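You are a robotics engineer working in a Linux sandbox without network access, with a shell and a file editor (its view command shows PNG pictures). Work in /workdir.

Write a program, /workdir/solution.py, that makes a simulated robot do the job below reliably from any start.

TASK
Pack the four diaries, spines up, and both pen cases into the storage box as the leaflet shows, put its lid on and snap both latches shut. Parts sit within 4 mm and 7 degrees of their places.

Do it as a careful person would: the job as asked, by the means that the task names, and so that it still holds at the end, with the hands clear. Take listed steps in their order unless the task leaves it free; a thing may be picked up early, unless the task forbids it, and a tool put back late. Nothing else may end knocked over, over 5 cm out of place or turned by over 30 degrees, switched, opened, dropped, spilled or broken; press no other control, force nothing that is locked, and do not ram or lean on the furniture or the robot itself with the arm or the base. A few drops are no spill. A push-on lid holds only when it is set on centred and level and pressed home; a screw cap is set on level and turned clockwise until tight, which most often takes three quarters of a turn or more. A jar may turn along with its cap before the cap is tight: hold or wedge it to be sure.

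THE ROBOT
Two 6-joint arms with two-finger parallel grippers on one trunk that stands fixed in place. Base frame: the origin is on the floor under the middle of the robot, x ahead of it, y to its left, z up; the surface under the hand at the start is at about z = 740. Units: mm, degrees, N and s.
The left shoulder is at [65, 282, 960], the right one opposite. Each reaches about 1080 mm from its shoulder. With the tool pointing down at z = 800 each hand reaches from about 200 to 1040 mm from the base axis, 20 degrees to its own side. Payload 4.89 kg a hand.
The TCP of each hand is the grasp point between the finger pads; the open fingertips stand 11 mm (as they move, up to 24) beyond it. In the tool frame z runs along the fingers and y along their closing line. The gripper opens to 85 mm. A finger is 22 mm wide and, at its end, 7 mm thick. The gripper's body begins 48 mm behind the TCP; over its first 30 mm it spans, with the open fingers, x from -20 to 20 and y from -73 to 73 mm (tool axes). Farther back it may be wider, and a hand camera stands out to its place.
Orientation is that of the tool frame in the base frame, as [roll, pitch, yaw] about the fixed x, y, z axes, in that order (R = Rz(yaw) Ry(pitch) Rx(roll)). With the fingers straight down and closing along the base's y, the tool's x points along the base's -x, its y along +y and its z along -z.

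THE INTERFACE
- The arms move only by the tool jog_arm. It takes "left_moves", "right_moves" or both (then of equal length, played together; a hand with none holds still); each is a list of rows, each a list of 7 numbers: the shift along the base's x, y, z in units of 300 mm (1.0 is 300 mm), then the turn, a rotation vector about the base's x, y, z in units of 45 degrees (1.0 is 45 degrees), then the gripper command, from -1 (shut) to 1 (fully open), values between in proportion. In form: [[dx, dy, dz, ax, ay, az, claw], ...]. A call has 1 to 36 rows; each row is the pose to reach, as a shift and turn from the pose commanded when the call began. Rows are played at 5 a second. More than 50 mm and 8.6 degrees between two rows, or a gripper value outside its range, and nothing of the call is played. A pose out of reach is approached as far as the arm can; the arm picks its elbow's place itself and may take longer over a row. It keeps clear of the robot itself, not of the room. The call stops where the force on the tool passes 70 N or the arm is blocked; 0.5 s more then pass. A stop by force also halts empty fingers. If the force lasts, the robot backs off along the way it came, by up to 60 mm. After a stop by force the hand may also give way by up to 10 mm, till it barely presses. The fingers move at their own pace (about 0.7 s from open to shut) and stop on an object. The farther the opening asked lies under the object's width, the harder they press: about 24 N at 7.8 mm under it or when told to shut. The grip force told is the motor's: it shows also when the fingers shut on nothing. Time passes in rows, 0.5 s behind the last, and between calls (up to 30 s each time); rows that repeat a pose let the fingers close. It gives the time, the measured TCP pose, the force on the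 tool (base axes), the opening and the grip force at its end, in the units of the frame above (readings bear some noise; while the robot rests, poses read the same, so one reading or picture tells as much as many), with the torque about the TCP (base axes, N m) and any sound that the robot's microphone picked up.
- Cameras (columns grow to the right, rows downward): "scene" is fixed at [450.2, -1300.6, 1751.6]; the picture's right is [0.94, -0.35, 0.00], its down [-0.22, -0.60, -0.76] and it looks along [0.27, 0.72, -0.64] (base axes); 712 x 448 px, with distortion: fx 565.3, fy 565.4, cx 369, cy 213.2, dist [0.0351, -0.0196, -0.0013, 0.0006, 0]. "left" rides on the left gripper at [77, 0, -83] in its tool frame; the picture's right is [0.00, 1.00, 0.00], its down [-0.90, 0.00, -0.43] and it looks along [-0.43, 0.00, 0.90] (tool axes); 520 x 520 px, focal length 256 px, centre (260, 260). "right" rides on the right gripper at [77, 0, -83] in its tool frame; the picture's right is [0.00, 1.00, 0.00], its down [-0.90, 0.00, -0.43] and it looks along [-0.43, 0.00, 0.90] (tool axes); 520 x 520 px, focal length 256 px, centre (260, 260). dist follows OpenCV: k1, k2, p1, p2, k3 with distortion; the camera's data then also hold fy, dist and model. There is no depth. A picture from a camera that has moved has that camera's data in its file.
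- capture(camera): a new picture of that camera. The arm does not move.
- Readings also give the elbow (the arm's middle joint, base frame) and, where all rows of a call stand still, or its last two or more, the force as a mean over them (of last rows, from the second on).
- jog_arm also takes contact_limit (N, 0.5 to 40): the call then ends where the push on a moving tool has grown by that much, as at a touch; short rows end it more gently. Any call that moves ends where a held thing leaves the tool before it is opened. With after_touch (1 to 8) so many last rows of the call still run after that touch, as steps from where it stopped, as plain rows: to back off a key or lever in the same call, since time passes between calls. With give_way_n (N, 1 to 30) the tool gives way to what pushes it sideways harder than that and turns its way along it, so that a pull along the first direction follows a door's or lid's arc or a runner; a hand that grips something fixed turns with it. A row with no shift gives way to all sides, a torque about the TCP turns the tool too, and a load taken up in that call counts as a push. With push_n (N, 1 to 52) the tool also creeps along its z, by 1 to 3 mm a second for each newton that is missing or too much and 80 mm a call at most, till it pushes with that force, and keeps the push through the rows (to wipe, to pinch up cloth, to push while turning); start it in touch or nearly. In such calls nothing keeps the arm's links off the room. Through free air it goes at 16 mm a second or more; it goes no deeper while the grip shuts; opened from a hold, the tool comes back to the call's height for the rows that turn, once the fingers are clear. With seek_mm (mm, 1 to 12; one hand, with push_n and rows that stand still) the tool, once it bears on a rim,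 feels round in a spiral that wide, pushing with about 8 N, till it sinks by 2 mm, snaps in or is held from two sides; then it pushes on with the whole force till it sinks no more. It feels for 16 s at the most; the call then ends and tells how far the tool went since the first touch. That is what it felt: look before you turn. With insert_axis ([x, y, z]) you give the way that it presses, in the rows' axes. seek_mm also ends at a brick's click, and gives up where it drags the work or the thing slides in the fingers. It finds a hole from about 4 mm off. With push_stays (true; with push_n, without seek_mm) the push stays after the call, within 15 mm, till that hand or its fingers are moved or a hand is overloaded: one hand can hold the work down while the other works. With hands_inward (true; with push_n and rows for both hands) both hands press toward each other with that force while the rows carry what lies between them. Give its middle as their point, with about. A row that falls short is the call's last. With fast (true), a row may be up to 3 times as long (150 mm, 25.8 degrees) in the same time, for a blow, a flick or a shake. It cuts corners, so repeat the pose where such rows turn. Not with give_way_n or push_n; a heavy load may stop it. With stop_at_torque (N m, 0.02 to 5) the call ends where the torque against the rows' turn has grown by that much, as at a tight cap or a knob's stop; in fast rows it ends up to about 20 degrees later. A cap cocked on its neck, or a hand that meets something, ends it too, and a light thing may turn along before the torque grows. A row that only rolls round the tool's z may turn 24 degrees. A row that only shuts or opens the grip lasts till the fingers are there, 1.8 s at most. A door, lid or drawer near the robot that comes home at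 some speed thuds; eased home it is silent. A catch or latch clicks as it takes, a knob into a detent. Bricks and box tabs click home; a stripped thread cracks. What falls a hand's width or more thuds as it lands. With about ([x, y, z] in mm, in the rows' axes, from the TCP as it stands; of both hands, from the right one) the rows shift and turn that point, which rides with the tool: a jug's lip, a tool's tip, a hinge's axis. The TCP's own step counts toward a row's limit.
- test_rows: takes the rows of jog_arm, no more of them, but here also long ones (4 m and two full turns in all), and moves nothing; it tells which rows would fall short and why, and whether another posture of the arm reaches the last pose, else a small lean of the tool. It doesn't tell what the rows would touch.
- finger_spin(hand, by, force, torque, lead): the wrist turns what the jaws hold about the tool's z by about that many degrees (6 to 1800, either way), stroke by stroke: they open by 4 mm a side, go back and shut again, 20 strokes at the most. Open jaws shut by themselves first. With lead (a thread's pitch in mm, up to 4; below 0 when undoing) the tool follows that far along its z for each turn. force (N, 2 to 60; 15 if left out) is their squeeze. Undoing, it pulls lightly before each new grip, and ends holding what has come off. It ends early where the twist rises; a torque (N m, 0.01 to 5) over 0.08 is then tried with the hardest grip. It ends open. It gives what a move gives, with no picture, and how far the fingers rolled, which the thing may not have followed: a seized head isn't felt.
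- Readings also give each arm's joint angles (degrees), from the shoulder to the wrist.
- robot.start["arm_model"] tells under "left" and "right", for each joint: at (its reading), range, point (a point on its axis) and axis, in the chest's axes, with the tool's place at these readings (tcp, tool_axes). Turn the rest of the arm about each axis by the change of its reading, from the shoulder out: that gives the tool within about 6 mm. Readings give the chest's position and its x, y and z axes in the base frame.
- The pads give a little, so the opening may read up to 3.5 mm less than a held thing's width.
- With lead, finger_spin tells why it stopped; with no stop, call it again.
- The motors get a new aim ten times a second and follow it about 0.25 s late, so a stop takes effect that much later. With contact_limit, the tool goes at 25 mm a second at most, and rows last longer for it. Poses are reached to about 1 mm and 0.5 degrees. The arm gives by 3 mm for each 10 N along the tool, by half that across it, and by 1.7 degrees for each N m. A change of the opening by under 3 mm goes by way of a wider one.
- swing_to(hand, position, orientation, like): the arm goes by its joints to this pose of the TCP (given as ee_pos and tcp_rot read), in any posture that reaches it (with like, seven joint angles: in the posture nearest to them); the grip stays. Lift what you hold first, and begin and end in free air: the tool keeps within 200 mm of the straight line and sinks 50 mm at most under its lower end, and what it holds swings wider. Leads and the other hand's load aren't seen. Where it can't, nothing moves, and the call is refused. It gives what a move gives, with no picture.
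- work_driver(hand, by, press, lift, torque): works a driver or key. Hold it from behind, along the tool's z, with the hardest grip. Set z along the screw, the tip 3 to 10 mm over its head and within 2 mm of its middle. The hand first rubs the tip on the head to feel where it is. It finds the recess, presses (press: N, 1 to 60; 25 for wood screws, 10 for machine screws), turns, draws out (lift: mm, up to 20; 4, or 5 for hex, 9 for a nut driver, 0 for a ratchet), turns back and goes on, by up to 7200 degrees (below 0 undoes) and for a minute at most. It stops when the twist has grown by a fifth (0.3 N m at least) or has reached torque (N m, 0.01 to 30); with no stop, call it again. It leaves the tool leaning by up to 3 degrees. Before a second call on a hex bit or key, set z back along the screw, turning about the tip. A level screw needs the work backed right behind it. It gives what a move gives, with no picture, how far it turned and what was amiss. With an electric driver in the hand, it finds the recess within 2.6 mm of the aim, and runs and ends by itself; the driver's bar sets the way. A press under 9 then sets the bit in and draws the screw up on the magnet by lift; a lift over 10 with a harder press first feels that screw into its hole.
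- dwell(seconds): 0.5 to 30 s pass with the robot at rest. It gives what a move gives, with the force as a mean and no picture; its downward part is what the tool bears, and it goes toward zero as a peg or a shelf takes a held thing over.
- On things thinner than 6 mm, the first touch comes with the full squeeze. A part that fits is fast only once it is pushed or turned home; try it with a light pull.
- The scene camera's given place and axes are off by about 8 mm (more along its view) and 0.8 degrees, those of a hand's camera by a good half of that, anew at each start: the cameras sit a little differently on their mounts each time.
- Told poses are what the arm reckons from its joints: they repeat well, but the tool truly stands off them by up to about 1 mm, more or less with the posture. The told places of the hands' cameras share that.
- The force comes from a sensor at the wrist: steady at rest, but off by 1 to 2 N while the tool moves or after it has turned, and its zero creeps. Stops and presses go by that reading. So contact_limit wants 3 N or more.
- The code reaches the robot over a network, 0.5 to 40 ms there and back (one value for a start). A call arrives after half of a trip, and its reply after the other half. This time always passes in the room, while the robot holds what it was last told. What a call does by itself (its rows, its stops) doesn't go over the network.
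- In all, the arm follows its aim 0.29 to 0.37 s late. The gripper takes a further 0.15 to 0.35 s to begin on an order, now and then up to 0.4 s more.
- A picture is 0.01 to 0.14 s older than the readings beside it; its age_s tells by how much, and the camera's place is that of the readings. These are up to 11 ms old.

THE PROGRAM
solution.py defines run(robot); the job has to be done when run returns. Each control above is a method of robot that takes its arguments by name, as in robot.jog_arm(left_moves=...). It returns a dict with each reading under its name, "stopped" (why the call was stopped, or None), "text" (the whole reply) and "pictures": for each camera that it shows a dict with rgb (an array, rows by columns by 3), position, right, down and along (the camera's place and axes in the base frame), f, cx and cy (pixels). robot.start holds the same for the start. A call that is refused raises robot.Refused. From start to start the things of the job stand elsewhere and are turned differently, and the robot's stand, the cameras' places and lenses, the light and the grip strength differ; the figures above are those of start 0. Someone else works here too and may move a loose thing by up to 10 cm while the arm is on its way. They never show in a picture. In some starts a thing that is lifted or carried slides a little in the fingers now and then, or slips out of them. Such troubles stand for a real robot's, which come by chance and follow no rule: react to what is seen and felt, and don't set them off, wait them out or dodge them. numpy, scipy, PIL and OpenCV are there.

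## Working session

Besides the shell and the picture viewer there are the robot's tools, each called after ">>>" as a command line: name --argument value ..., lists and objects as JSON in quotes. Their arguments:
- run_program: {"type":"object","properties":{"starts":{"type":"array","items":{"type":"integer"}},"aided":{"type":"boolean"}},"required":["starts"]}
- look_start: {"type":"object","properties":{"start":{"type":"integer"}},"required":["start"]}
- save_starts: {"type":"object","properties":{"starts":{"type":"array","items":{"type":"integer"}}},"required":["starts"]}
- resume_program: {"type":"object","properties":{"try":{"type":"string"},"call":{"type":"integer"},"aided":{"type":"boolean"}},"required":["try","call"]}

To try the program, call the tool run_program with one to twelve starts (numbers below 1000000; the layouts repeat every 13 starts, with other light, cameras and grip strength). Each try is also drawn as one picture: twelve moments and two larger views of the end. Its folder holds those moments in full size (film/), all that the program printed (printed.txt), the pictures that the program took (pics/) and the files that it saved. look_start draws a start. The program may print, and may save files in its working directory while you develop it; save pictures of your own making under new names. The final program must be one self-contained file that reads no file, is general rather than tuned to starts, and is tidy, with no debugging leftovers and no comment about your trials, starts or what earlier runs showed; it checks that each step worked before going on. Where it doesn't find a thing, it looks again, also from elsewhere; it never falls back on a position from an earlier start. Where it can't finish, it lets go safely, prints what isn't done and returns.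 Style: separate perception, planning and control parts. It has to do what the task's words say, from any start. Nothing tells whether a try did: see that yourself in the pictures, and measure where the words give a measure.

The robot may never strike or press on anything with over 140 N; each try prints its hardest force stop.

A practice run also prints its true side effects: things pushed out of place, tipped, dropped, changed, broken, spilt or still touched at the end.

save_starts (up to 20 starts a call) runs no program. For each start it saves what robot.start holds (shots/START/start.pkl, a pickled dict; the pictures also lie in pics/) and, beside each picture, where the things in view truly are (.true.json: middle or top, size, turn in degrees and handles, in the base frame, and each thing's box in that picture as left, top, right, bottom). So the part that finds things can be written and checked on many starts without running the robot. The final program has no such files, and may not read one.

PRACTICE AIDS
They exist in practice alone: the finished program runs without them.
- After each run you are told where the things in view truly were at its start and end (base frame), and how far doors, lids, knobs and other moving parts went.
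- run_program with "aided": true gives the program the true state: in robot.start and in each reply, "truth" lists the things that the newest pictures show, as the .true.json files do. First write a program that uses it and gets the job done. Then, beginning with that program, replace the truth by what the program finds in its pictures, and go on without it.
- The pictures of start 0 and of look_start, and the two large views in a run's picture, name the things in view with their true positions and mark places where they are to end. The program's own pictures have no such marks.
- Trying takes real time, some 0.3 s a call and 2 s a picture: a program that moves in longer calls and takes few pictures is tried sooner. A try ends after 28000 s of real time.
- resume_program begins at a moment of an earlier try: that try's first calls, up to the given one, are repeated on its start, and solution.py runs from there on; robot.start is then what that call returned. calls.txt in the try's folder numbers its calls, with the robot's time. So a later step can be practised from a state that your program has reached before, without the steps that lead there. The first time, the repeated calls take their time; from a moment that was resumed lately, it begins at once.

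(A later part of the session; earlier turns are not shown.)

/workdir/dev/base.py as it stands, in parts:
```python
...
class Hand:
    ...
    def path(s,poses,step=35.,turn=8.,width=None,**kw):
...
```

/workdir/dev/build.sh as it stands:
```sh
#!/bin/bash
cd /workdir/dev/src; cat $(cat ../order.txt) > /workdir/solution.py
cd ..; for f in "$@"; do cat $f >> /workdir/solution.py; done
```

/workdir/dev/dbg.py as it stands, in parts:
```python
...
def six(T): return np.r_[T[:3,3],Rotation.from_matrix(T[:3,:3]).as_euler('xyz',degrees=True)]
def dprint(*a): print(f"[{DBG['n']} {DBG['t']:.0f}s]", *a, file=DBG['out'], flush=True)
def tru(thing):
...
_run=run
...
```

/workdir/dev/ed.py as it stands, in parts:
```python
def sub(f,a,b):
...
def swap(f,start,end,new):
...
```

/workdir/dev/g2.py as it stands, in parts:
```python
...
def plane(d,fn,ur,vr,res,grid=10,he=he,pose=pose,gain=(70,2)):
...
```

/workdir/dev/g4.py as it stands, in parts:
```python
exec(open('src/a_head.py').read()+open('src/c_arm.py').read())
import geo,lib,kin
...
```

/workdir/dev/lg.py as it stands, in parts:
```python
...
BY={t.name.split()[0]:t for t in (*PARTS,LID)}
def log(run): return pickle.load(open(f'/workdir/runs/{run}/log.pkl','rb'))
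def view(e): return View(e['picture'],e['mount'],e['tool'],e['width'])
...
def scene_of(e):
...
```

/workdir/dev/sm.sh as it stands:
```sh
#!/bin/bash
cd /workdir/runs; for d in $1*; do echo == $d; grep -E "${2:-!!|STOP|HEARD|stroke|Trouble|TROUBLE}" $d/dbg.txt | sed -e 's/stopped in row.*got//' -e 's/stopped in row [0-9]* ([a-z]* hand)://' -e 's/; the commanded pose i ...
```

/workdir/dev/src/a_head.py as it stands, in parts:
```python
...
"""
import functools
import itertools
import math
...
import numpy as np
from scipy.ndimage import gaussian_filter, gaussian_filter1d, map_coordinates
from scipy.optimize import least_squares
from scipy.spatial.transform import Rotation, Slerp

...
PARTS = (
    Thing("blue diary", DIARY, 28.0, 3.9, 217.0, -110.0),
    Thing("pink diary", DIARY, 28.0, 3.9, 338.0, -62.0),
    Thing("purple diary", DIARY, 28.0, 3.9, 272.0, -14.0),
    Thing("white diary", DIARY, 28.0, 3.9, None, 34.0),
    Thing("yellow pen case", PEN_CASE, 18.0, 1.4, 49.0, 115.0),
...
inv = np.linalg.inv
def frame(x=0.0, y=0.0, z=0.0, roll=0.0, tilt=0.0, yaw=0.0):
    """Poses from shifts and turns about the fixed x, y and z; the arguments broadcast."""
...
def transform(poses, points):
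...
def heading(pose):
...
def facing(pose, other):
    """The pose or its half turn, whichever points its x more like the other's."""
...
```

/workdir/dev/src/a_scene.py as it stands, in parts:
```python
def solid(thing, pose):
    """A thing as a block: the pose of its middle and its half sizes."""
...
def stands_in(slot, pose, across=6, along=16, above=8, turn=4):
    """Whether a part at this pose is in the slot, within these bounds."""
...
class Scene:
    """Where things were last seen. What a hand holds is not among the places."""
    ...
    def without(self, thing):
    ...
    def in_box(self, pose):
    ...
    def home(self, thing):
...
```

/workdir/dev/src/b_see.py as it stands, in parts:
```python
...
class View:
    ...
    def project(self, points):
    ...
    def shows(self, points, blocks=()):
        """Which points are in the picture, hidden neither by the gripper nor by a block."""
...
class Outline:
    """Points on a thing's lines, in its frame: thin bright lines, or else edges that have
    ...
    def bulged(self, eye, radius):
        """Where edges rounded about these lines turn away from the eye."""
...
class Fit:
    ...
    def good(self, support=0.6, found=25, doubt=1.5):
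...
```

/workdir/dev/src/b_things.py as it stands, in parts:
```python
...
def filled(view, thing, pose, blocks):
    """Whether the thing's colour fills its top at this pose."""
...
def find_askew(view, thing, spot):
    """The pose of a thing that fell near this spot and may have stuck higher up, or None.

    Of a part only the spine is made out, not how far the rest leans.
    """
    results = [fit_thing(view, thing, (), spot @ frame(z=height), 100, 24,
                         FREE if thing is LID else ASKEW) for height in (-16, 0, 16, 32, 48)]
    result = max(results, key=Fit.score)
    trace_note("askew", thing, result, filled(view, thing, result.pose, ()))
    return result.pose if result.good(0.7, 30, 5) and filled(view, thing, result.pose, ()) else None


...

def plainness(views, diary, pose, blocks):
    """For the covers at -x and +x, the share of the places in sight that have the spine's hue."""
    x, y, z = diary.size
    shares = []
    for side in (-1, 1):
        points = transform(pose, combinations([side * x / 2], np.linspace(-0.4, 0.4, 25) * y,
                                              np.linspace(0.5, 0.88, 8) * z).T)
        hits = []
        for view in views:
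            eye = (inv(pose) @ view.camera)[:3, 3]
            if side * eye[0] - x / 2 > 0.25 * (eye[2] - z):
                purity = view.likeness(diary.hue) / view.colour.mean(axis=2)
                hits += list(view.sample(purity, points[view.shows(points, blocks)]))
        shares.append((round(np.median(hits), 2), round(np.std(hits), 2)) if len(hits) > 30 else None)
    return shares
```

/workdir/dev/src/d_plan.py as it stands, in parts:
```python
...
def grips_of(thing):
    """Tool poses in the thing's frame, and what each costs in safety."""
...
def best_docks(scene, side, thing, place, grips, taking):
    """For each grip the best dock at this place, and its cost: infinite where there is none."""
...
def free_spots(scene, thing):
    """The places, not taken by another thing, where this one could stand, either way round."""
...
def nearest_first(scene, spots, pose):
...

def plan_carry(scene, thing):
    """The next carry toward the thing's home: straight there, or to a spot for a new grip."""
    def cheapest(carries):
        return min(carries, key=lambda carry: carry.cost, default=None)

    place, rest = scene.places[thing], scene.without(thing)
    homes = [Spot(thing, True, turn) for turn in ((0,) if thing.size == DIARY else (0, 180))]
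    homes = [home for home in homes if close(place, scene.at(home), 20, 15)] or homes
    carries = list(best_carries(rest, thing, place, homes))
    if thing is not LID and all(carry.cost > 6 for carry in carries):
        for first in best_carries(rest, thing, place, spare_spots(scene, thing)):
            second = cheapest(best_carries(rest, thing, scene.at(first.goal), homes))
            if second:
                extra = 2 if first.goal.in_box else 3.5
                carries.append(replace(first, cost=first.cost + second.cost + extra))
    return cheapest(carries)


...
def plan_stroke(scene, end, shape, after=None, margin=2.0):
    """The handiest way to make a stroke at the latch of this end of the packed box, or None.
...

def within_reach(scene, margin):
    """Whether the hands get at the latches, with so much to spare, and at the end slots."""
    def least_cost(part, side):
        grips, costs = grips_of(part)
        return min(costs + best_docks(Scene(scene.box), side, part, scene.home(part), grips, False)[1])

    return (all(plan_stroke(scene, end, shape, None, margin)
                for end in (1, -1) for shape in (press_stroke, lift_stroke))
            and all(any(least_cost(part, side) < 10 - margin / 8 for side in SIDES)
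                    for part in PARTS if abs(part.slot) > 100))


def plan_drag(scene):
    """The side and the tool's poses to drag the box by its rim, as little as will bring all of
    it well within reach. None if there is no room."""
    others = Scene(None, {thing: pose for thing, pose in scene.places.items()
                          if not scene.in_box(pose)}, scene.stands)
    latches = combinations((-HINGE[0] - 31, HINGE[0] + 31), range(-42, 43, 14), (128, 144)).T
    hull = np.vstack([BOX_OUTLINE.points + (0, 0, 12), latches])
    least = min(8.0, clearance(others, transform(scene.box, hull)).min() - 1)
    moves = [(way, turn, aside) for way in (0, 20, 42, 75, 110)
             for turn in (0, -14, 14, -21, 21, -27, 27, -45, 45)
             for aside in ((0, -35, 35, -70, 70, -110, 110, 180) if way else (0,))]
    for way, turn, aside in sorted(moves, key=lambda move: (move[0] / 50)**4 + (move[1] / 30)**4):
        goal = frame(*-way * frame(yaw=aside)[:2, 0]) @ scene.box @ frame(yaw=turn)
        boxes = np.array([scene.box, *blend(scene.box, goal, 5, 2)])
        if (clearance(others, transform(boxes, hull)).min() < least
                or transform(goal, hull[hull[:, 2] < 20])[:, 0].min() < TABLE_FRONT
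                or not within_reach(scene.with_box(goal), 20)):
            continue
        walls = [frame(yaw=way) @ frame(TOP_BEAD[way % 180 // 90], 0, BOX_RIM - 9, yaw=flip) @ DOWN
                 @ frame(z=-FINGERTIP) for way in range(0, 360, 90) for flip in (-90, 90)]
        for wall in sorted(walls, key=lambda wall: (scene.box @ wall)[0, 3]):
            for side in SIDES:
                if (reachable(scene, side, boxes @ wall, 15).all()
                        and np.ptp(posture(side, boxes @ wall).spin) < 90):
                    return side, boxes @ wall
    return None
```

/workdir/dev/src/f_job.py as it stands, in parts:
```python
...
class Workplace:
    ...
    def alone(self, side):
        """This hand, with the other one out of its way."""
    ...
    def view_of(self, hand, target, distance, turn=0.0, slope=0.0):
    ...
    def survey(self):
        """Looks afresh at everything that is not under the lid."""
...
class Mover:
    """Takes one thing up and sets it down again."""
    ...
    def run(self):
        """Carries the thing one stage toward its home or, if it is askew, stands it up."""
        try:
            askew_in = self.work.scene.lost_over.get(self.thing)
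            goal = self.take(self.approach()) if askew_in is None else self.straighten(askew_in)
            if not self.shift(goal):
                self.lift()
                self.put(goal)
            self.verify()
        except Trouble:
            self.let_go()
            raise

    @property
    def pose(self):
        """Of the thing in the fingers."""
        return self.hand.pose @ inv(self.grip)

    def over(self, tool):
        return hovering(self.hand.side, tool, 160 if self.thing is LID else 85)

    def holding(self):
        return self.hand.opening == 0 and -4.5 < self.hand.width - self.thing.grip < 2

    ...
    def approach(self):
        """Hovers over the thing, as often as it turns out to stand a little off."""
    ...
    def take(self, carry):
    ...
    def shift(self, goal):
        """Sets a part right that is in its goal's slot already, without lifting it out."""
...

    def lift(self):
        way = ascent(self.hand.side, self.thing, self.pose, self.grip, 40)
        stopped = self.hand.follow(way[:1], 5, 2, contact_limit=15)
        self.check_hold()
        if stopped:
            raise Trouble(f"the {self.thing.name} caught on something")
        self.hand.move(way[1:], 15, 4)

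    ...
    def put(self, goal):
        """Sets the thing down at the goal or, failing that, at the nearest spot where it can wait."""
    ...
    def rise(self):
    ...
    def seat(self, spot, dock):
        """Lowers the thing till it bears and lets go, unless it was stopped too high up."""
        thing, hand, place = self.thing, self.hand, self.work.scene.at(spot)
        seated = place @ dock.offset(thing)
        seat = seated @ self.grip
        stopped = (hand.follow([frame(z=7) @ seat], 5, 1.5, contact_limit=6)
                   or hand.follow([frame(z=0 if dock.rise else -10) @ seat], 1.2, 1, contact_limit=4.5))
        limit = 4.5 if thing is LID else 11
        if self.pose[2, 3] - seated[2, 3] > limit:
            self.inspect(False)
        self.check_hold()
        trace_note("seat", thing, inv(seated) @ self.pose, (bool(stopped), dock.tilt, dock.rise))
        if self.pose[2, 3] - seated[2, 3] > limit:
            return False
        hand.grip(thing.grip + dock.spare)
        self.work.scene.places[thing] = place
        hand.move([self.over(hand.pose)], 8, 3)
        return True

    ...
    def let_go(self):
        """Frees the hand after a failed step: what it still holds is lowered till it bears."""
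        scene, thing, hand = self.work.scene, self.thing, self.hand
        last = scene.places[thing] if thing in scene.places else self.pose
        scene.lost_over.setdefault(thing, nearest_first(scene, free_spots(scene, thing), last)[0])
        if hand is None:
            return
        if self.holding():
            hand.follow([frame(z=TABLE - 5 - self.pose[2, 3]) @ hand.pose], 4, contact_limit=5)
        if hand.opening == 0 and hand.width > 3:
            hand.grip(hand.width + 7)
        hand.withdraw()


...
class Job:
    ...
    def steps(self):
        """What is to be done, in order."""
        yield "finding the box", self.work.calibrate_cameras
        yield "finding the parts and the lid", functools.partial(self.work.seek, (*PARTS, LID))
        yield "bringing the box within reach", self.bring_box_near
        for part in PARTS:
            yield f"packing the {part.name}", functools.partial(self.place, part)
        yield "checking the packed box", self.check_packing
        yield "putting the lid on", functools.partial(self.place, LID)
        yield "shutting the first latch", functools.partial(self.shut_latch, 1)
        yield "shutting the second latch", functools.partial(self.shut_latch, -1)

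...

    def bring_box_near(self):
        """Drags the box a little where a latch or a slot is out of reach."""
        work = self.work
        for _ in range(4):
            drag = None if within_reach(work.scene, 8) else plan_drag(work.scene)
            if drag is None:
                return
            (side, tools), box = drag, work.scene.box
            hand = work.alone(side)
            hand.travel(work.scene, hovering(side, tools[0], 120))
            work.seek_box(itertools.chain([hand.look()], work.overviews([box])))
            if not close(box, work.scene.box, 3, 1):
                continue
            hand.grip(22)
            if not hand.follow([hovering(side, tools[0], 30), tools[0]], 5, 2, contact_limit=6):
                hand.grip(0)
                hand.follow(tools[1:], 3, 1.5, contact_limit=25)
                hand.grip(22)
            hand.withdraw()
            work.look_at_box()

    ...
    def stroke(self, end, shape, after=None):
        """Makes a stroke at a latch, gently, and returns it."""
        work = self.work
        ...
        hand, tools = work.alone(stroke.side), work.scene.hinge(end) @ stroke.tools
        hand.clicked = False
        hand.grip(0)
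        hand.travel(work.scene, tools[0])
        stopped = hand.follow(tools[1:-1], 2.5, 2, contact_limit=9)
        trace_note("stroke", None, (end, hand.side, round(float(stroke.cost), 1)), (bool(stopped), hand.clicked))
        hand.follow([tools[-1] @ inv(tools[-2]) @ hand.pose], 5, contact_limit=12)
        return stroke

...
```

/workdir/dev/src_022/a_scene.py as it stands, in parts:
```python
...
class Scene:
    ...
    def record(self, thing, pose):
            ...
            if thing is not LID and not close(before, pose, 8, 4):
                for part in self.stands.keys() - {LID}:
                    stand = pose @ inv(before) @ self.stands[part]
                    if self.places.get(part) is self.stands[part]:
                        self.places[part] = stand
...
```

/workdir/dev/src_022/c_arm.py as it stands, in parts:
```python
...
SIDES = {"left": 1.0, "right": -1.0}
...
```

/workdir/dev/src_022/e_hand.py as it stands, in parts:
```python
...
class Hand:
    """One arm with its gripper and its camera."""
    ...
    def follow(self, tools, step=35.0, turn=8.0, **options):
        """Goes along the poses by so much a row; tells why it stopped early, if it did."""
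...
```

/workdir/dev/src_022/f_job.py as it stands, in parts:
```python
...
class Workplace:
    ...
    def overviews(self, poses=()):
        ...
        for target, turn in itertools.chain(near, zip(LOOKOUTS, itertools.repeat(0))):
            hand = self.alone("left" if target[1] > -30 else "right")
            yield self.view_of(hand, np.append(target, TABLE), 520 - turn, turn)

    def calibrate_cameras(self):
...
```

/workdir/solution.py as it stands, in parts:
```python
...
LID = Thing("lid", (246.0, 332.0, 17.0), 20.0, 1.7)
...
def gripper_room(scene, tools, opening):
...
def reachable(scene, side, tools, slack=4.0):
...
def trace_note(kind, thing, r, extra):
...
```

```bash
cd /workdir/dev; python - <<'E'
from ed import *
swap('d_plan.py','def within_reach(scene, margin):','def plan_drag','''def gets_at(scene, part, place, taking, worst):
    """Whether a hand can take the part at this place, or set it down there, safely enough."""
    grips, costs = grips_of(part)
    return any(min(costs + best_docks(scene, side, part, place, grips, taking)[1]) < worst
               for side in SIDES)


def rack_within_reach(scene):
    farthest = max(PARTS, key=lambda part: scene.places[part][0, 3])
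    return gets_at(scene.without(farthest), farthest, scene.places[farthest], True, 9)


def box_within_reach(scene, margin):
    """Whether the hands get at the latches, with so much to spare, and at the end slots."""
    return (all(plan_stroke(scene, end, shape, None, margin)
                for end in (1, -1) for shape in (press_stroke, lift_stroke))
            and all(gets_at(Scene(scene.box), part, scene.home(part), False, 10 - margin / 8)
                    for part in PARTS if abs(part.slot) > 100))


''')
sub('d_plan.py','not within_reach(','not box_within_reach(')
sub('f_job.py','if within_reach(','if box_within_reach(')
s=open('tp.py').read().replace(' within_reach',' box_within_reach'); open('tp.py','w').write(s)
sub('f_job.py','''    @property
    def pose(self):
        """Of the thing''','''    def draw_rack(self):
        """Pulls the rack a little toward the robot by this part, which stays in its slot."""
        try:
            self.take(self.approach())
            way = -frame(yaw=heading(facing(self.pose, np.eye(4))))[:3, 0]
            for distance in (40, -6):
                self.hand.follow([frame(*distance * way) @ self.hand.pose], 3, contact_limit=25)
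        finally:
            self.let_go()

    @property
    def pose(self):
        """Of the thing''')
sub('f_job.py','''        yield "bringing the box within reach"''','''        yield "bringing the rack within reach", self.bring_rack_near
        yield "bringing the box within reach"''')
sub('f_job.py','''    def bring_box_near(self):''','''    def bring_rack_near(self):
        if not rack_within_reach(self.work.scene):
            Mover(self.work, PARTS[0]).draw_rack()
            self.work.survey()

    def bring_box_near(self):''')
E
cat > x6.py <<'E'
def EXPERIMENT(robot):
    globals()['rack_within_reach']=lambda s:False
    st=Job.steps
    def steps(s):
        for k,x in enumerate(st(s)):
            if k<6: yield x
    Job.steps=steps
    j=Hand.jog
    def jog(s,m,**o):
        r=j(s,m,**o)
        if o.get('contact_limit')==25: dprint('PULL',six(s.pose),s.readings[s.side+'_ft_force'],s.width,tru(PARTS[0])['centre'],tru(PARTS[0])['tilt'],tru(PARTS[1])['centre'])
        return r
    Hand.jog=jog
    _run(robot)
E
./build.sh dbg.py x6.py
```

```text
(no output)
```

>>> run_program --starts '[274,279]' --aided true

```text
start 274: the program ran to its end; ended at 287 s after 120 calls; force stops 0; side effects: none; picture: runs/027_start274/film.png
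truly, at the start (base frame, mm): ribbed storage box middle [835.0, -160.0, 822.0], turned 85.0 degrees; blue diary middle [827.0, 165.0, 812.0], turned -179.0 degrees; pink diary middle [976.0, 169.0, 812.0], turned -179.0 degrees; purple diary middle [774.0, 164.0, 812.0], turned -179.0 degrees; white diary middle [923.0, 168.0, 812.0], turned -179.0 degrees; green pen case middle [875.0, 166.0, 810.0], turned -179.0 degrees; yellow pen case middle [726.0, 162.0, 810.0], turned -179.0 degrees; handled box lid middle [832.0, -590.0, 760.0], turned -68.0 degrees; left ribbed box latch middle [817.0, -344.0, 876.0], turned to 120.0 degrees (shut 0.0, open 120.0)
truly, at the end (base frame, mm): ribbed storage box middle [835.0, -163.0, 822.0], turned 84.0 degrees; blue diary middle [823.0, -273.0, 806.0], turned -96.0 degrees; pink diary middle [829.0, -226.0, 806.0], turned -96.0 degrees; purple diary middle [740.0, 163.0, 812.0], turned -178.0 degrees; white diary middle [889.0, 167.0, 812.0], turned -178.0 degrees; green pen case middle [841.0, 165.0, 810.0], turned -178.0 degrees; yellow pen case middle [692.0, 161.0, 810.0], turned -178.0 degrees; handled box lid middle [832.0, -590.0, 760.0], turned -68.0 degrees
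truly, parts that move: left ribbed box latch turns from 0 (shut) to 120 (open) degrees: 120 at the start, 120 to 120 on the way, 120 at the end; right ribbed box latch turns from 0 (shut) to 120 (open) degrees: 120 at the start, 120 to 120 on the way, 120 at the end
The box is packed and latched.

start 279: the program ran to its end; ended at 407 s after 166 calls; force stops 0; side effects: none; picture: runs/027_start279/film.png
truly, at the start (base frame, mm): ribbed storage box middle [826.0, -146.0, 822.0], turned 100.0 degrees; blue diary middle [822.0, 200.0, 812.0], turned 171.0 degrees; pink diary middle [970.0, 177.0, 812.0], turned 171.0 degrees; purple diary middle [770.0, 208.0, 812.0], turned 171.0 degrees; white diary middle [917.0, 185.0, 812.0], turned 171.0 degrees; green pen case middle [870.0, 192.0, 810.0], turned 171.0 degrees; yellow pen case middle [723.0, 215.0, 810.0], turned 171.0 degrees; handled box lid middle [829.0, -572.0, 760.0], turned -176.0 degrees; right ribbed box latch middle [795.0, 37.0, 876.0], turned to 120.0 degrees (shut 0.0, open 120.0); left ribbed box latch middle [858.0, -329.0, 876.0], turned to 120.0 degrees (shut 0.0, open 120.0)
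truly, at the end (base frame, mm): ribbed storage box middle [826.0, -146.0, 822.0], turned 100.0 degrees; blue diary middle [845.0, -255.0, 806.0], turned -80.0 degrees; pink diary middle [836.0, -206.0, 806.0], turned -80.0 degrees; purple diary middle [737.0, 212.0, 812.0], turned 171.0 degrees; white diary middle [885.0, 190.0, 812.0], turned 171.0 degrees; green pen case middle [837.0, 197.0, 810.0], turned 171.0 degrees; yellow pen case middle [690.0, 220.0, 810.0], turned 171.0 degrees; handled box lid middle [829.0, -572.0, 760.0], turned -176.0 degrees
truly, parts that move: right ribbed box latch turns from 0 (shut) to 120 (open) degrees: 120 at the start, 120 to 120 on the way, 120 at the end; left ribbed box latch turns from 0 (shut) to 120 (open) degrees: 120 at the start, 120 to 120 on the way, 120 at the end
The box is packed and latched.
```

```bash
cd /workdir/dev; ./sm.sh 027 'PULL|TROUBLE|!!|home|seat|PLAN' 40
```

```text
== 027_start274
[40 90s] PLAN blue diary left cost 5.9 lean -14 tip [ 0. 0. 98.] cam [ -0. 100.6 183.2] 0,11 -> white diary True 0 (7.9s)
[47 115s] !!MOVED pink diary [976, 169, 812] -179.0 -> [942, 168, 812] -178.0 tilt 0 since 46
[47 115s] !!MOVED purple diary [774, 164, 812] -179.0 -> [740, 163, 812] -178.0 tilt 0 since 46
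[47 115s] !!MOVED white diary [923, 168, 812] -179.0 -> [889, 167, 812] -178.0 tilt 0 since 46
[47 115s] !!MOVED green pen case [875, 166, 810] -179.0 -> [841, 165, 810] -178.0 tilt 0 since 46
[47 115s] !!MOVED yellow pen case [726, 162, 810] -179.0 -> [692, 161, 810] -178.0 tilt 0 since 46
[47 115s] !!MOVED book rack [854, 166, 762] 1.0 -> [819, 165, 762] 2.0 tilt 0 since 46
[47 115s] PULL [787.7 169.5 871.4 178.8 13.9 91.2] [5.4, 0.7, 0.1] 28.1 [789, 165, 812] 2 [942, 168, 812]
[48 117s] PULL [ 791.3 169.7 871. -179.8 13.9 91.5] [-1.9, -1.1, 0.1] 28.1 [792, 165, 812] 0 [942, 168, 812]
[75 174s] PLAN blue diary right cost 4.0 lean 14 tip [ 0. 0. 103.] cam [ -0. 48.8 225.4] 0,11 -> blue diary True 0 (0.6s)
[93 222s] seat blue d [ 0.3 -0.2 -0.4 -0.1 0.2 0.4] (False, 5, 5)
[96 227s] home blue d [-0.6 0.6 0.1]
[96 227s] PLAN pink diary left cost 3.9 lean -21 tip [ 0. 10. 98.] cam [ -0. 120.2 170.3] 0,11 -> pink diary True 0 (0.4s)
[114 273s] seat pink d [-0.7 -0.2 0.6 -0.2 0. 0. ] (True, 5, 0)
[117 278s] home pink d [-1. 0. 0.]
== 027_start279
[46 106s] PLAN blue diary left cost 5.3 lean -14 tip [ 0. 0. 98.] cam [ -0. -48.8 220.4] 0,11 -> white diary True 0 (7.3s)
[55 135s] !!MOVED pink diary [970, 177, 812] 171.0 -> [937, 182, 812] 171.0 tilt 0 since 54
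[55 135s] !!MOVED purple diary [770, 208, 812] 171.0 -> [737, 212, 812] 171.0 tilt 0 since 54
[55 135s] !!MOVED white diary [917, 185, 812] 171.0 -> [885, 190, 812] 171.0 tilt 0 since 54
[55 135s] !!MOVED green pen case [870, 192, 810] 171.0 -> [837, 197, 810] 171.0 tilt 0 since 54
[55 135s] !!MOVED yellow pen case [723, 215, 810] 171.0 -> [690, 220, 810] 171.0 tilt 0 since 54
[55 135s] !!MOVED book rack [849, 196, 762] -9.0 -> [815, 201, 762] -9.0 tilt 0 since 54
[55 135s] PULL [ 786.2 210.7 871.6 -179. -14. -99.1] [5.6, -0.8, 0.5] 28.0 [786, 205, 812] 1 [937, 182, 812]
[56 137s] PULL [789.6 210.5 871.4 179.6 -13.9 -98.8] [-1.7, 1.2, 0.3] 28.0 [788, 205, 812] 0 [937, 182, 812]
[84 201s] PLAN blue diary right cost 4.7 lean 14 tip [ 0. 0. 103.] cam [ -0. 48.8 225.4] -3,11 -> blue diary True 0 (0.4s)
[98 238s] !!SLID blue diary [-8.9 -1.5 64. ] -> [-10.9 0.3 64.3] tilt 7 8 since 97
[105 251s] seat blue d [-2.4 1.6 37.5 0.5 -0.1 -0. ] (True, 5, 5)
[106 255s] !!SLID blue diary [-10.6 0.3 64.2] -> [-11.1 1.2 67. ] tilt 6 7 since 105
[114 273s] seat blue d [-0.3 -0.6 -0.5 -0.3 0. -0.3] (False, 5, 5)
[117 278s] home blue d [-1. -0.4 -0.1]
[117 278s] PLAN pink diary left cost 2.8 lean -14 tip [ 0. 0. 98.] cam [ -0. -48.8 220.4] -3,11 -> white diary True 0 (5.5s)
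[130 314s] !!SLID pink diary [-8.4 0.7 58.7] -> [-10.5 0. 63.6] tilt 7 7 since 129
[139 343s] seat pink d [ 0.6 0.3 1.2 -0.1 -0.2 0.4] (True, 0, 0)
[142 348s] PLAN pink diary right cost 0.0 lean 0 tip [ 0. 0. 98.] cam [ -0. 77. 205.] 0,11 -> pink diary True 0 (0.8s)
[160 394s] seat pink d [ 0.8 0.1 -0.2 -0.1 -0.1 0.2] (True, 0, 0)
[163 399s] home pink d [0.9 0.5 0.2]
```

```bash
cd /workdir/dev; cat > x7.py <<'E'
def EXPERIMENT(robot):
    h=[]
    def ok(s,m):
        h.append(heading(s.box)); return abs((h[-1]-h[0]+180)%360-180)>40
    globals()['box_within_reach']=ok
    st=Job.steps
    def steps(s):
        for k,x in enumerate(st(s)):
            if k<4: yield x
    Job.steps=steps
    _run(robot)
E
./build.sh dbg.py x7.py
```

```text
(no output)
```

>>> run_program --starts '[281]' --aided true

```text
start 281: the program ran to its end; ended at 138 s after 58 calls; force stops 0; side effects: none; picture: runs/028_start281/film.png
truly, at the start (base frame, mm): ribbed storage box middle [834.0, -187.0, 822.0], turned 168.0 degrees; blue diary middle [782.0, 246.0, 812.0], turned 157.0 degrees; pink diary middle [920.0, 189.0, 812.0], turned 157.0 degrees; purple diary middle [733.0, 267.0, 812.0], turned 157.0 degrees; white diary middle [871.0, 209.0, 812.0], turned 157.0 degrees; green pen case middle [827.0, 228.0, 810.0], turned 157.0 degrees; yellow pen case middle [689.0, 285.0, 810.0], turned 157.0 degrees; handled box lid middle [936.0, -560.0, 760.0], turned -3.0 degrees; right ribbed box latch middle [653.0, -148.0, 876.0], turned to 120.0 degrees (shut 0.0, open 120.0); book rack middle [807.0, 236.0, 762.0], turned -23.0 degrees
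truly, at the end (base frame, mm): ribbed storage box middle [836.0, -191.0, 822.0], turned 123.0 degrees; blue diary middle [782.0, 246.0, 812.0], turned 157.0 degrees; pink diary middle [920.0, 189.0, 812.0], turned 157.0 degrees; purple diary middle [733.0, 267.0, 812.0], turned 157.0 degrees; white diary middle [871.0, 209.0, 812.0], turned 157.0 degrees; green pen case middle [827.0, 228.0, 810.0], turned 157.0 degrees; yellow pen case middle [689.0, 285.0, 810.0], turned 157.0 degrees; handled box lid middle [936.0, -560.0, 760.0], turned -3.0 degrees
truly, parts that move: right ribbed box latch turns from 0 (shut) to 120 (open) degrees: 120 at the start, 120 to 120 on the way, 120 at the end; left ribbed box latch turns from 0 (shut) to 120 (open) degrees: 120 at the start, 120 to 120 on the way, 120 at the end
The box is packed and latched.
```

```bash
cd /workdir/dev; python - <<'E'
from ed import *
swap('b_things.py','def plainness',None,'')
sub('a_head.py','import gaussian_filter, gaussian_filter1d','import gaussian_filter1d')
sub('a_head.py','from scipy.optimize import least_squares\n','')
sub('a_head.py','import functools\n','import contextlib\nimport functools\n')
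sub('f_job.py','''        stopped = (hand.follow([frame(z=7) @ seat], 5, 1.5, contact_limit=6)
                   or hand.follow([frame(z=0 if dock.rise else -10) @ seat], 1.2, 1, contact_limit=4.5))
''','''        if not hand.follow([frame(z=7) @ seat], 5, 1.5, contact_limit=6):
            hand.follow([frame(z=0 if dock.rise else -10) @ seat], 1.2, 1, contact_limit=4.5)
''')
sub('f_job.py','(bool(stopped), dock.tilt, dock.rise)','(dock.tilt, dock.rise)')
sub('f_job.py','stopped = hand.follow(tools[1:-1]','hand.follow(tools[1:-1]')
sub('f_job.py','(bool(stopped), hand.clicked)','hand.clicked')
sub('f_job.py','''            if not self.shift(goal):
                self.lift()
                self.put(goal)
''','''            if not self.shift(goal):
                self.carry(goal)
''')
sub('f_job.py','''    def lift(self):
''','''    def carry(self, goal):
        """Lifts the thing and brings it to the goal; in trouble, back to where it stood."""
        origin = nearest_spot(self.work.scene, self.thing, self.pose)
        self.lift()
        try:
            self.put(goal)
        except Trouble:
            if self.holding():
                self.rise()
                self.put(origin)
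            raise

    def lift(self):
''')
sub('a_head.py','import contextlib\n','')
sub('f_job.py','nearest_first(scene, free_spots(scene, thing), last)[0]','nearest_spot(scene, thing, last)')
sub('d_plan.py','''def plan_carry(''','''def nearest_spot(scene, thing, pose):
    return nearest_first(scene, free_spots(scene, thing), pose)[0]


def plan_carry(''')
E
cat > build.sh <<'E'
#!/bin/bash
cd /workdir/dev
python - "$@" <<'P'
import sys
src='\n\n\n'.join(open('src/'+f).read().strip('\n') for f in open('order.txt').read().split())+'\n'
if len(sys.argv)==1: src=''.join(l for l in src.splitlines(True) if 'trace_note(' not in l)
open('/workdir/solution.py','w').write(src+''.join(open(f).read() for f in sys.argv[1:]))
P
E
./build.sh; awk 'length>100{print NR": "length}' ../solution.py; grep -n '.\{101,\}' ../solution.py
cat > lint.py <<'E'
import ast,re,collections
s=open('/workdir/solution.py').read(); t=ast.parse(s)
names=collections.Counter(n.id for n in ast.walk(t) if isinstance(n,ast.Name) and isinstance(n.ctx,ast.Load)); names.update(n.attr for n in ast.walk(t) if isinstance(n,ast.Attribute) and isinstance(n.ctx,ast.Load))
for n in ast.walk(t):
    if isinstance(n,(ast.FunctionDef,ast.ClassDef)) and not names[n.name] and not n.name.startswith('__'): print('unused def',n.name)
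    if isinstance(n,ast.alias) and not names[n.asname or n.name]: print('unused import',n.name)
    if isinstance(n,ast.Name) and isinstance(n.ctx,ast.Store) and not names[n.id] and n.id!='_': print('unused name',n.id,n.lineno)
    if isinstance(n,ast.Attribute) and isinstance(n.ctx,ast.Store) and not names[n.attr]: print('unused attr',n.attr,n.lineno)
    if isinstance(n,ast.FunctionDef):
        used={m.id for m in ast.walk(n) if isinstance(m,ast.Name) and isinstance(m.ctx,ast.Load)}
        for v in ({m.id for m in ast.walk(n) if isinstance(m,ast.Name) and isinstance(m.ctx,ast.Store)}|{a.arg for a in n.args.args})-used-{'_','self'}: print('unused local',n.name,v)
E
python lint.py
```

```text
223: 101
231: 103
395: 102
657: 103
685: 102
1130: 101
1309: 103
1591: 102
223:        if not self.in_box(pose) and (thing is LID or stands_in(self.stands.get(thing, pose), pose)):
231:                self.stands |= {part: shift @ self.stands[part] for part in self.stands.keys() - {LID}}
395:    """The picture laid onto a plane: for 16 directions, how clearly a line runs through each cell."""
657:            outline += Outline(points, 0 * points - (0, 0, np.sign(corner.prod()))).bulged(eye, radius)
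685:    return result.pose if result.good(0.72, 26) and filled(view, thing, result.pose, blocks) else None
1130:        if (min(gripper_room(rest, tools, 0).min(), gripper_room(scene, tools[[0, -1]], 0).min()) > 3
1309:        return self.view_of(self.alone("left" if target[1] > -30 else "right"), target, distance, turn)
1591:        """Sets the thing down at the goal or, failing that, at the nearest spot where it can wait."""
```

```bash
cd /workdir/dev; python - <<'E'
from ed import *
sub('a_scene.py','''        if not self.in_box(pose) and (thing is LID or stands_in(self.stands.get(thing, pose), pose)):
''','''        stand = self.stands.get(thing, pose)
        if not self.in_box(pose) and (thing is LID or stands_in(stand, pose)):
''')
sub('a_scene.py','''                self.stands |= {part: shift @ self.stands[part] for part in self.stands.keys() - {LID}}
''','''                for part in self.stands.keys() - {LID}:
                    self.stands[part] = shift @ self.stands[part]
''')
sub('b_see.py','"""The picture laid onto a plane: for 16 directions, how clearly a line runs through each cell."""','"""For 16 directions, how clearly a line runs through each cell of a grid on the plane."""')
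sub('b_things.py','''            outline += Outline(points, 0 * points - (0, 0, np.sign(corner.prod()))).bulged(eye, radius)
''','''            tangents = np.tile((0, 0, -np.sign(corner.prod())), (len(points), 1))
            outline += Outline(points, tangents).bulged(eye, radius)
''')
sub('b_things.py','''    return result.pose if result.good(0.72, 26) and filled(view, thing, result.pose, blocks) else None
''','''    seen = result.good(0.72, 26) and filled(view, thing, result.pose, blocks)
    return result.pose if seen else None
''')
sub('b_things.py','''    return result.pose if result.good(0.7, 30, 5) and filled(view, thing, result.pose, ()) else None
''','''    seen = result.good(0.7, 30, 5) and filled(view, thing, result.pose, ())
    return result.pose if seen else None
''')
sub('d_plan.py','''        if (min(gripper_room(rest, tools, 0).min(), gripper_room(scene, tools[[0, -1]], 0).min()) > 3
                and reachable(scene, stroke.side, tools, margin).all()):
''','''        room = min(*gripper_room(rest, tools, 0), *gripper_room(scene, tools[[0, -1]], 0))
        if room > 3 and reachable(scene, stroke.side, tools, margin).all():
''')
sub('f_job.py','''        return self.view_of(self.alone("left" if target[1] > -30 else "right"), target, distance, turn)
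''','''        hand = self.alone("left" if target[1] > -30 else "right")
        return self.view_of(hand, target, distance, turn)
''')
sub('f_job.py','"""Sets the thing down at the goal or, failing that, at the nearest spot where it can wait."""','"""Sets the thing down at the goal or, failing that, at the nearest spare spot."""')
E
./build.sh; grep -c '.\{101,\}' ../solution.py; python lint.py; cp -r src src_029; ./build.sh dbg.py
```

```text
0
```

>>> run_program --starts '[390,391,392,393,394,395,396]' --aided true

```text
start 390: the program ran to its end; ended at 747 s after 306 calls; force stops 0; side effects: none; picture: runs/029_start390/film.png
truly, at the start (base frame, mm): ribbed storage box middle [856.0, -67.0, 822.0], turned -8.0 degrees; blue diary middle [781.0, 215.0, 812.0], turned -168.0 degrees; pink diary middle [927.0, 245.0, 812.0], turned -168.0 degrees; purple diary middle [729.0, 205.0, 812.0], turned -168.0 degrees; white diary middle [875.0, 235.0, 812.0], turned -168.0 degrees; green pen case middle [828.0, 225.0, 810.0], turned -168.0 degrees; yellow pen case middle [682.0, 195.0, 810.0], turned -168.0 degrees; handled box lid middle [903.0, -564.0, 760.0], turned -108.0 degrees; left ribbed box latch middle [672.0, -41.0, 876.0], turned to 120.0 degrees (shut 0.0, open 120.0)
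truly, at the end (base frame, mm): ribbed storage box middle [840.0, -70.0, 822.0], turned -29.0 degrees; blue diary middle [743.0, -16.0, 806.0], turned 151.0 degrees; pink diary middle [786.0, -40.0, 806.0], turned 151.0 degrees; purple diary middle [827.0, -63.0, 806.0], turned 151.0 degrees; white diary middle [869.0, -87.0, 806.0], turned 151.0 degrees; green pen case middle [907.0, -107.0, 804.0], turned 151.0 degrees; yellow pen case middle [942.0, -126.0, 804.0], turned 151.0 degrees; handled box lid middle [840.0, -70.0, 912.0], turned -29.0 degrees; left ribbed box latch middle [693.0, 12.0, 902.0], turned to -0.0 degrees (shut 0.0, open 120.0)
truly, parts that move: left ribbed box latch turns from 0 (shut) to 120 (open) degrees: 120 at the start, -0 to 120 on the way, -0 at the end; right ribbed box latch turns from 0 (shut) to 120 (open) degrees: 120 at the start, -0 to 120 on the way, -0 at the end
The box is packed and latched.

start 391: the program ran to its end; ended at 639 s after 268 calls; force stops 0; side effects: none; picture: runs/029_start391/film.png
truly, at the start (base frame, mm): ribbed storage box middle [835.0, -160.0, 822.0], turned 85.0 degrees; blue diary middle [827.0, 165.0, 812.0], turned -179.0 degrees; pink diary middle [976.0, 169.0, 812.0], turned -179.0 degrees; purple diary middle [774.0, 164.0, 812.0], turned -179.0 degrees; white diary middle [923.0, 168.0, 812.0], turned -179.0 degrees; green pen case middle [875.0, 166.0, 810.0], turned -179.0 degrees; yellow pen case middle [726.0, 162.0, 810.0], turned -179.0 degrees; handled box lid middle [832.0, -590.0, 760.0], turned -68.0 degrees; left ribbed box latch middle [817.0, -344.0, 876.0], turned to 120.0 degrees (shut 0.0, open 120.0); right ribbed box latch middle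 [852.0, 25.0, 876.0], turned to 120.0 degrees (shut 0.0, open 120.0)
truly, at the end (base frame, mm): ribbed storage box middle [835.0, -161.0, 822.0], turned 84.0 degrees; blue diary middle [824.0, -271.0, 806.0], turned -96.0 degrees; pink diary middle [828.0, -223.0, 806.0], turned -96.0 degrees; purple diary middle [834.0, -175.0, 806.0], turned -96.0 degrees; white diary middle [837.0, -126.0, 806.0], turned -96.0 degrees; green pen case middle [842.0, -84.0, 804.0], turned -96.0 degrees; yellow pen case middle [847.0, -45.0, 804.0], turned -96.0 degrees; handled box lid middle [835.0, -160.0, 912.0], turned 84.0 degrees; left ribbed box latch middle [818.0, -328.0, 902.0], turned to -0.0 degrees (shut 0.0, open 120.0)
truly, parts that move: left ribbed box latch turns from 0 (shut) to 120 (open) degrees: 120 at the start, -0 to 120 on the way, -0 at the end; right ribbed box latch turns from 0 (shut) to 120 (open) degrees: 120 at the start, -0 to 120 on the way, -0 at the end
The box is packed and latched.

start 392: the program ran to its end; ended at 614 s after 259 calls; force stops 0; side effects: none; picture: runs/029_start392/film.png
truly, at the start (base frame, mm): ribbed storage box middle [773.0, -190.0, 822.0], turned -90.0 degrees; blue diary middle [773.0, 102.0, 812.0], turned 173.0 degrees; pink diary middle [921.0, 84.0, 812.0], turned 173.0 degrees; purple diary middle [721.0, 108.0, 812.0], turned 173.0 degrees; white diary middle [869.0, 91.0, 812.0], turned 173.0 degrees; green pen case middle [821.0, 96.0, 810.0], turned 173.0 degrees; yellow pen case middle [673.0, 114.0, 810.0], turned 173.0 degrees; handled box lid middle [909.0, -576.0, 760.0], turned -155.0 degrees; right ribbed box latch middle [775.0, -375.0, 876.0], turned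 to 120.0 degrees (shut 0.0, open 120.0); left ribbed box latch middle [772.0, -5.0, 876.0], turned to 120.0 degrees (shut 0.0, open 120.0); book rack middle [800.0, 99.0, 762.0], turned -7.0 degrees
truly, at the end (base frame, mm): ribbed storage box middle [773.0, -190.0, 822.0], turned -90.0 degrees; blue diary middle [771.0, -80.0, 806.0], turned 90.0 degrees; pink diary middle [773.0, -128.0, 806.0], turned 90.0 degrees; purple diary middle [774.0, -177.0, 806.0], turned 90.0 degrees; white diary middle [773.0, -224.0, 806.0], turned 90.0 degrees; green pen case middle [773.0, -267.0, 804.0], turned 90.0 degrees; yellow pen case middle [774.0, -306.0, 804.0], turned 90.0 degrees; handled box lid middle [773.0, -191.0, 912.0], turned -90.0 degrees; right ribbed box latch middle [774.0, -359.0, 902.0], turned to -0.0 degrees (shut 0.0, open 120.0)
truly, parts that move: right ribbed box latch turns from 0 (shut) to 120 (open) degrees: 120 at the start, -0 to 120 on the way, -0 at the end; left ribbed box latch turns from 0 (shut) to 120 (open) degrees: 120 at the start, -0 to 120 on the way, -0 at the end
While putting the lid on: the lid is not in the fingers.
The box is packed and latched.

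start 393: the program ran to its end; ended at 625 s after 266 calls; force stops 0; side effects: none; picture: runs/029_start393/film.png
truly, at the start (base frame, mm): ribbed storage box middle [811.0, -331.0, 822.0], turned 88.0 degrees; blue diary middle [783.0, 1.0, 812.0], turned -174.0 degrees; pink diary middle [931.0, 16.0, 812.0], turned -174.0 degrees; purple diary middle [730.0, -4.0, 812.0], turned -174.0 degrees; white diary middle [878.0, 11.0, 812.0], turned -174.0 degrees; green pen case middle [831.0, 6.0, 810.0], turned -174.0 degrees; yellow pen case middle [682.0, -9.0, 810.0], turned -174.0 degrees; handled box lid middle [797.0, -698.0, 760.0], turned 93.0 degrees; left ribbed box latch middle [805.0, -516.0, 876.0], turned to 120.0 degrees (shut 0.0, open 120.0); right ribbed box latch middle [817.0, -146.0, 876.0], turned to 120.0 degrees (shut 0.0, open 120.0); book rack middle [809.0, 4.0, 762.0], turned 6.0 degrees
truly, at the end (base frame, mm): ribbed storage box middle [811.0, -332.0, 822.0], turned 88.0 degrees; blue diary middle [808.0, -443.0, 806.0], turned -92.0 degrees; pink diary middle [809.0, -394.0, 806.0], turned -92.0 degrees; purple diary middle [811.0, -346.0, 806.0], turned -91.0 degrees; white diary middle [813.0, -299.0, 806.0], turned -91.0 degrees; green pen case middle [813.0, -256.0, 804.0], turned -92.0 degrees; yellow pen case middle [814.0, -216.0, 804.0], turned 88.0 degrees; handled box lid middle [812.0, -332.0, 912.0], turned -92.0 degrees
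truly, parts that move: left ribbed box latch turns from 0 (shut) to 120 (open) degrees: 120 at the start, -0 to 120 on the way, -0 at the end; right ribbed box latch turns from 0 (shut) to 120 (open) degrees: 120 at the start, -0 to 120 on the way, -0 at the end
The box is packed and latched.

start 394: the program ran to its end; ended at 665 s after 285 calls; force stops 0; side effects: none; picture: runs/029_start394/film.png
truly, at the start (base frame, mm): ribbed storage box middle [791.0, -246.0, 822.0], turned -95.0 degrees; blue diary middle [802.0, 78.0, 812.0], turned -174.0 degrees; pink diary middle [950.0, 93.0, 812.0], turned -174.0 degrees; purple diary middle [749.0, 73.0, 812.0], turned -174.0 degrees; white diary middle [897.0, 88.0, 812.0], turned -174.0 degrees; green pen case middle [850.0, 83.0, 810.0], turned -174.0 degrees; yellow pen case middle [701.0, 68.0, 810.0], turned -174.0 degrees; handled box lid middle [845.0, -709.0, 760.0], turned -46.0 degrees; left ribbed box latch middle [809.0, -62.0, 876.0], turned to 120.0 degrees (shut 0.0, open 120.0); book rack middle [828.0, 81.0, 762.0], turned 6.0 degrees; right ribbed box latch middle [773.0, -430.0, 876.0], turned to 120.0 degrees (shut 0.0, open 120.0)
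truly, at the end (base frame, mm): ribbed storage box middle [791.0, -247.0, 822.0], turned -96.0 degrees; blue diary middle [802.0, -136.0, 806.0], turned 84.0 degrees; pink diary middle [797.0, -185.0, 806.0], turned 84.0 degrees; purple diary middle [793.0, -233.0, 806.0], turned 84.0 degrees; white diary middle [788.0, -282.0, 806.0], turned 84.0 degrees; green pen case middle [783.0, -324.0, 804.0], turned -95.0 degrees; yellow pen case middle [780.0, -362.0, 804.0], turned 84.0 degrees; handled box lid middle [791.0, -247.0, 912.0], turned -96.0 degrees; right ribbed box latch middle [775.0, -415.0, 902.0], turned to -0.0 degrees (shut 0.0, open 120.0)
truly, parts that move: left ribbed box latch turns from 0 (shut) to 120 (open) degrees: 120 at the start, -0 to 120 on the way, -0 at the end; right ribbed box latch turns from 0 (shut) to 120 (open) degrees: 120 at the start, -0 to 120 on the way, -0 at the end
The box is packed and latched.

start 395: the program ran to its end; ended at 668 s after 285 calls; force stops 0; side effects: none; picture: runs/029_start395/film.png
truly, at the start (base frame, mm): ribbed storage box middle [803.0, -203.0, 822.0], turned -103.0 degrees; blue diary middle [761.0, 142.0, 812.0], turned 177.0 degrees; pink diary middle [909.0, 134.0, 812.0], turned 177.0 degrees; purple diary middle [708.0, 145.0, 812.0], turned 177.0 degrees; white diary middle [856.0, 137.0, 812.0], turned 177.0 degrees; green pen case middle [808.0, 139.0, 810.0], turned 177.0 degrees; yellow pen case middle [660.0, 147.0, 810.0], turned 177.0 degrees; handled box lid middle [901.0, -664.0, 760.0], turned 158.0 degrees; book rack middle [787.0, 140.0, 762.0], turned -3.0 degrees; right ribbed box latch middle [762.0, -384.0, 876.0], turned to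 120.0 degrees (shut 0.0, open 120.0); left ribbed box latch middle [843.0, -22.0, 876.0], turned to 120.0 degrees (shut 0.0, open 120.0)
truly, at the end (base frame, mm): ribbed storage box middle [803.0, -201.0, 822.0], turned -103.0 degrees; blue diary middle [826.0, -92.0, 806.0], turned 77.0 degrees; pink diary middle [817.0, -139.0, 806.0], turned 77.0 degrees; purple diary middle [806.0, -187.0, 806.0], turned 78.0 degrees; white diary middle [795.0, -234.0, 806.0], turned 78.0 degrees; green pen case middle [786.0, -277.0, 804.0], turned -103.0 degrees; yellow pen case middle [776.0, -313.0, 804.0], turned 77.0 degrees; handled box lid middle [803.0, -201.0, 912.0], turned 77.0 degrees; right ribbed box latch middle [766.0, -365.0, 902.0], turned to -0.0 degrees (shut 0.0, open 120.0)
truly, parts that move: right ribbed box latch turns from 0 (shut) to 120 (open) degrees: 120 at the start, -0 to 120 on the way, -0 at the end; left ribbed box latch turns from 0 (shut) to 120 (open) degrees: 120 at the start, -0 to 120 on the way, -0 at the end
While packing the yellow pen case: the yellow pen case is not in the fingers.
The box is packed and latched.

start 396: the program ran to its end; ended at 816 s after 331 calls; force stops 0; side effects: none; picture: runs/029_start396/film.png
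truly, at the start (base frame, mm): ribbed storage box middle [826.0, -146.0, 822.0], turned 100.0 degrees; blue diary middle [822.0, 200.0, 812.0], turned 171.0 degrees; pink diary middle [970.0, 177.0, 812.0], turned 171.0 degrees; purple diary middle [770.0, 208.0, 812.0], turned 171.0 degrees; white diary middle [917.0, 185.0, 812.0], turned 171.0 degrees; green pen case middle [870.0, 192.0, 810.0], turned 171.0 degrees; yellow pen case middle [723.0, 215.0, 810.0], turned 171.0 degrees; handled box lid middle [829.0, -572.0, 760.0], turned -176.0 degrees; right ribbed box latch middle [795.0, 37.0, 876.0], turned to 120.0 degrees (shut 0.0, open 120.0); left ribbed box latch middle [858.0, -329.0, 876.0], turned to 120.0 degrees (shut 0.0, open 120.0)
truly, at the end (base frame, mm): ribbed storage box middle [827.0, -146.0, 822.0], turned 100.0 degrees; blue diary middle [845.0, -256.0, 806.0], turned -80.0 degrees; pink diary middle [838.0, -208.0, 806.0], turned -80.0 degrees; purple diary middle [828.0, -160.0, 806.0], turned -80.0 degrees; white diary middle [820.0, -114.0, 806.0], turned -80.0 degrees; green pen case middle [813.0, -70.0, 804.0], turned -80.0 degrees; yellow pen case middle [808.0, -32.0, 804.0], turned -80.0 degrees; handled box lid middle [827.0, -146.0, 912.0], turned 100.0 degrees
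truly, parts that move: right ribbed box latch turns from 0 (shut) to 120 (open) degrees: 120 at the start, -0 to 120 on the way, -0 at the end; left ribbed box latch turns from 0 (shut) to 120 (open) degrees: 120 at the start, -0 to 120 on the way, -0 at the end
The box is packed and latched.
```

```bash
cd /workdir/dev; cat > /tmp/t.py <<'E'
import sys; sys.path.insert(0,'/workdir/dev')
from lg import *
best={}
for run in ('029_start390','029_start394','029_start393','029_start396'):
  L=log(run)
  for e in L:
    v=None; sc=scene_of(e)
    for nm in ('green','yellow'):
        p=BY[nm]; t=e['truth'].get(p.name)
        if not t or t['n']<e['n']-1 or t['tilt']>1: continue
        v=v or view(e); pose=frame(*t['centre'][:2],t['centre'][2]-60,yaw=t['yaw']+180)
        blocks=[solid(q,frame(*u['centre'][:2],u['centre'][2]-q.size[2]/2,yaw=u['yaw'])) for q in PARTS if q!=p and (u:=e['truth'].get(q.name))]
        if e['truth'].get('handled box lid',{'centre':[0,0,0]})['centre'][2]>800: continue
        eye=(inv(pose)@v.camera)[:3,3]
        for s in (1,-1):
            g=np.stack(np.broadcast_arrays(s*9.0,s*np.linspace(-90,90,360)[None],np.linspace(128,-2,260)[:,None]),-1)
            P=transform(pose,g); c=P[::20,::20].reshape(-1,3); sc_=v.shows(c,blocks).mean()**2*(s*eye[0]-9)/np.linalg.norm(eye-(0,0,60))**3
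            if sc_>best.get((nm,s),(0,))[0]:
                best[nm,s]=(sc_,cv2.remap(np.asarray(e['picture']['rgb']).astype(np.uint8),v.project(P).astype(np.float32),None,cv2.INTER_CUBIC))
from PIL import Image
Image.fromarray(np.vstack([np.hstack([best[n,s][1] for s in (-1,1)]) for n in ('green','yellow')])).save('/tmp/faces.png')
E
python /tmp/t.py; ls /workdir /tmp/*.png | head -60
```

```text
/tmp/faces.png
/tmp/m.png
/tmp/m0.png
/tmp/m1.png
/tmp/m2.png
/tmp/m3.png

/workdir:
dev
pics
runs
shots
solution.py
start0
```

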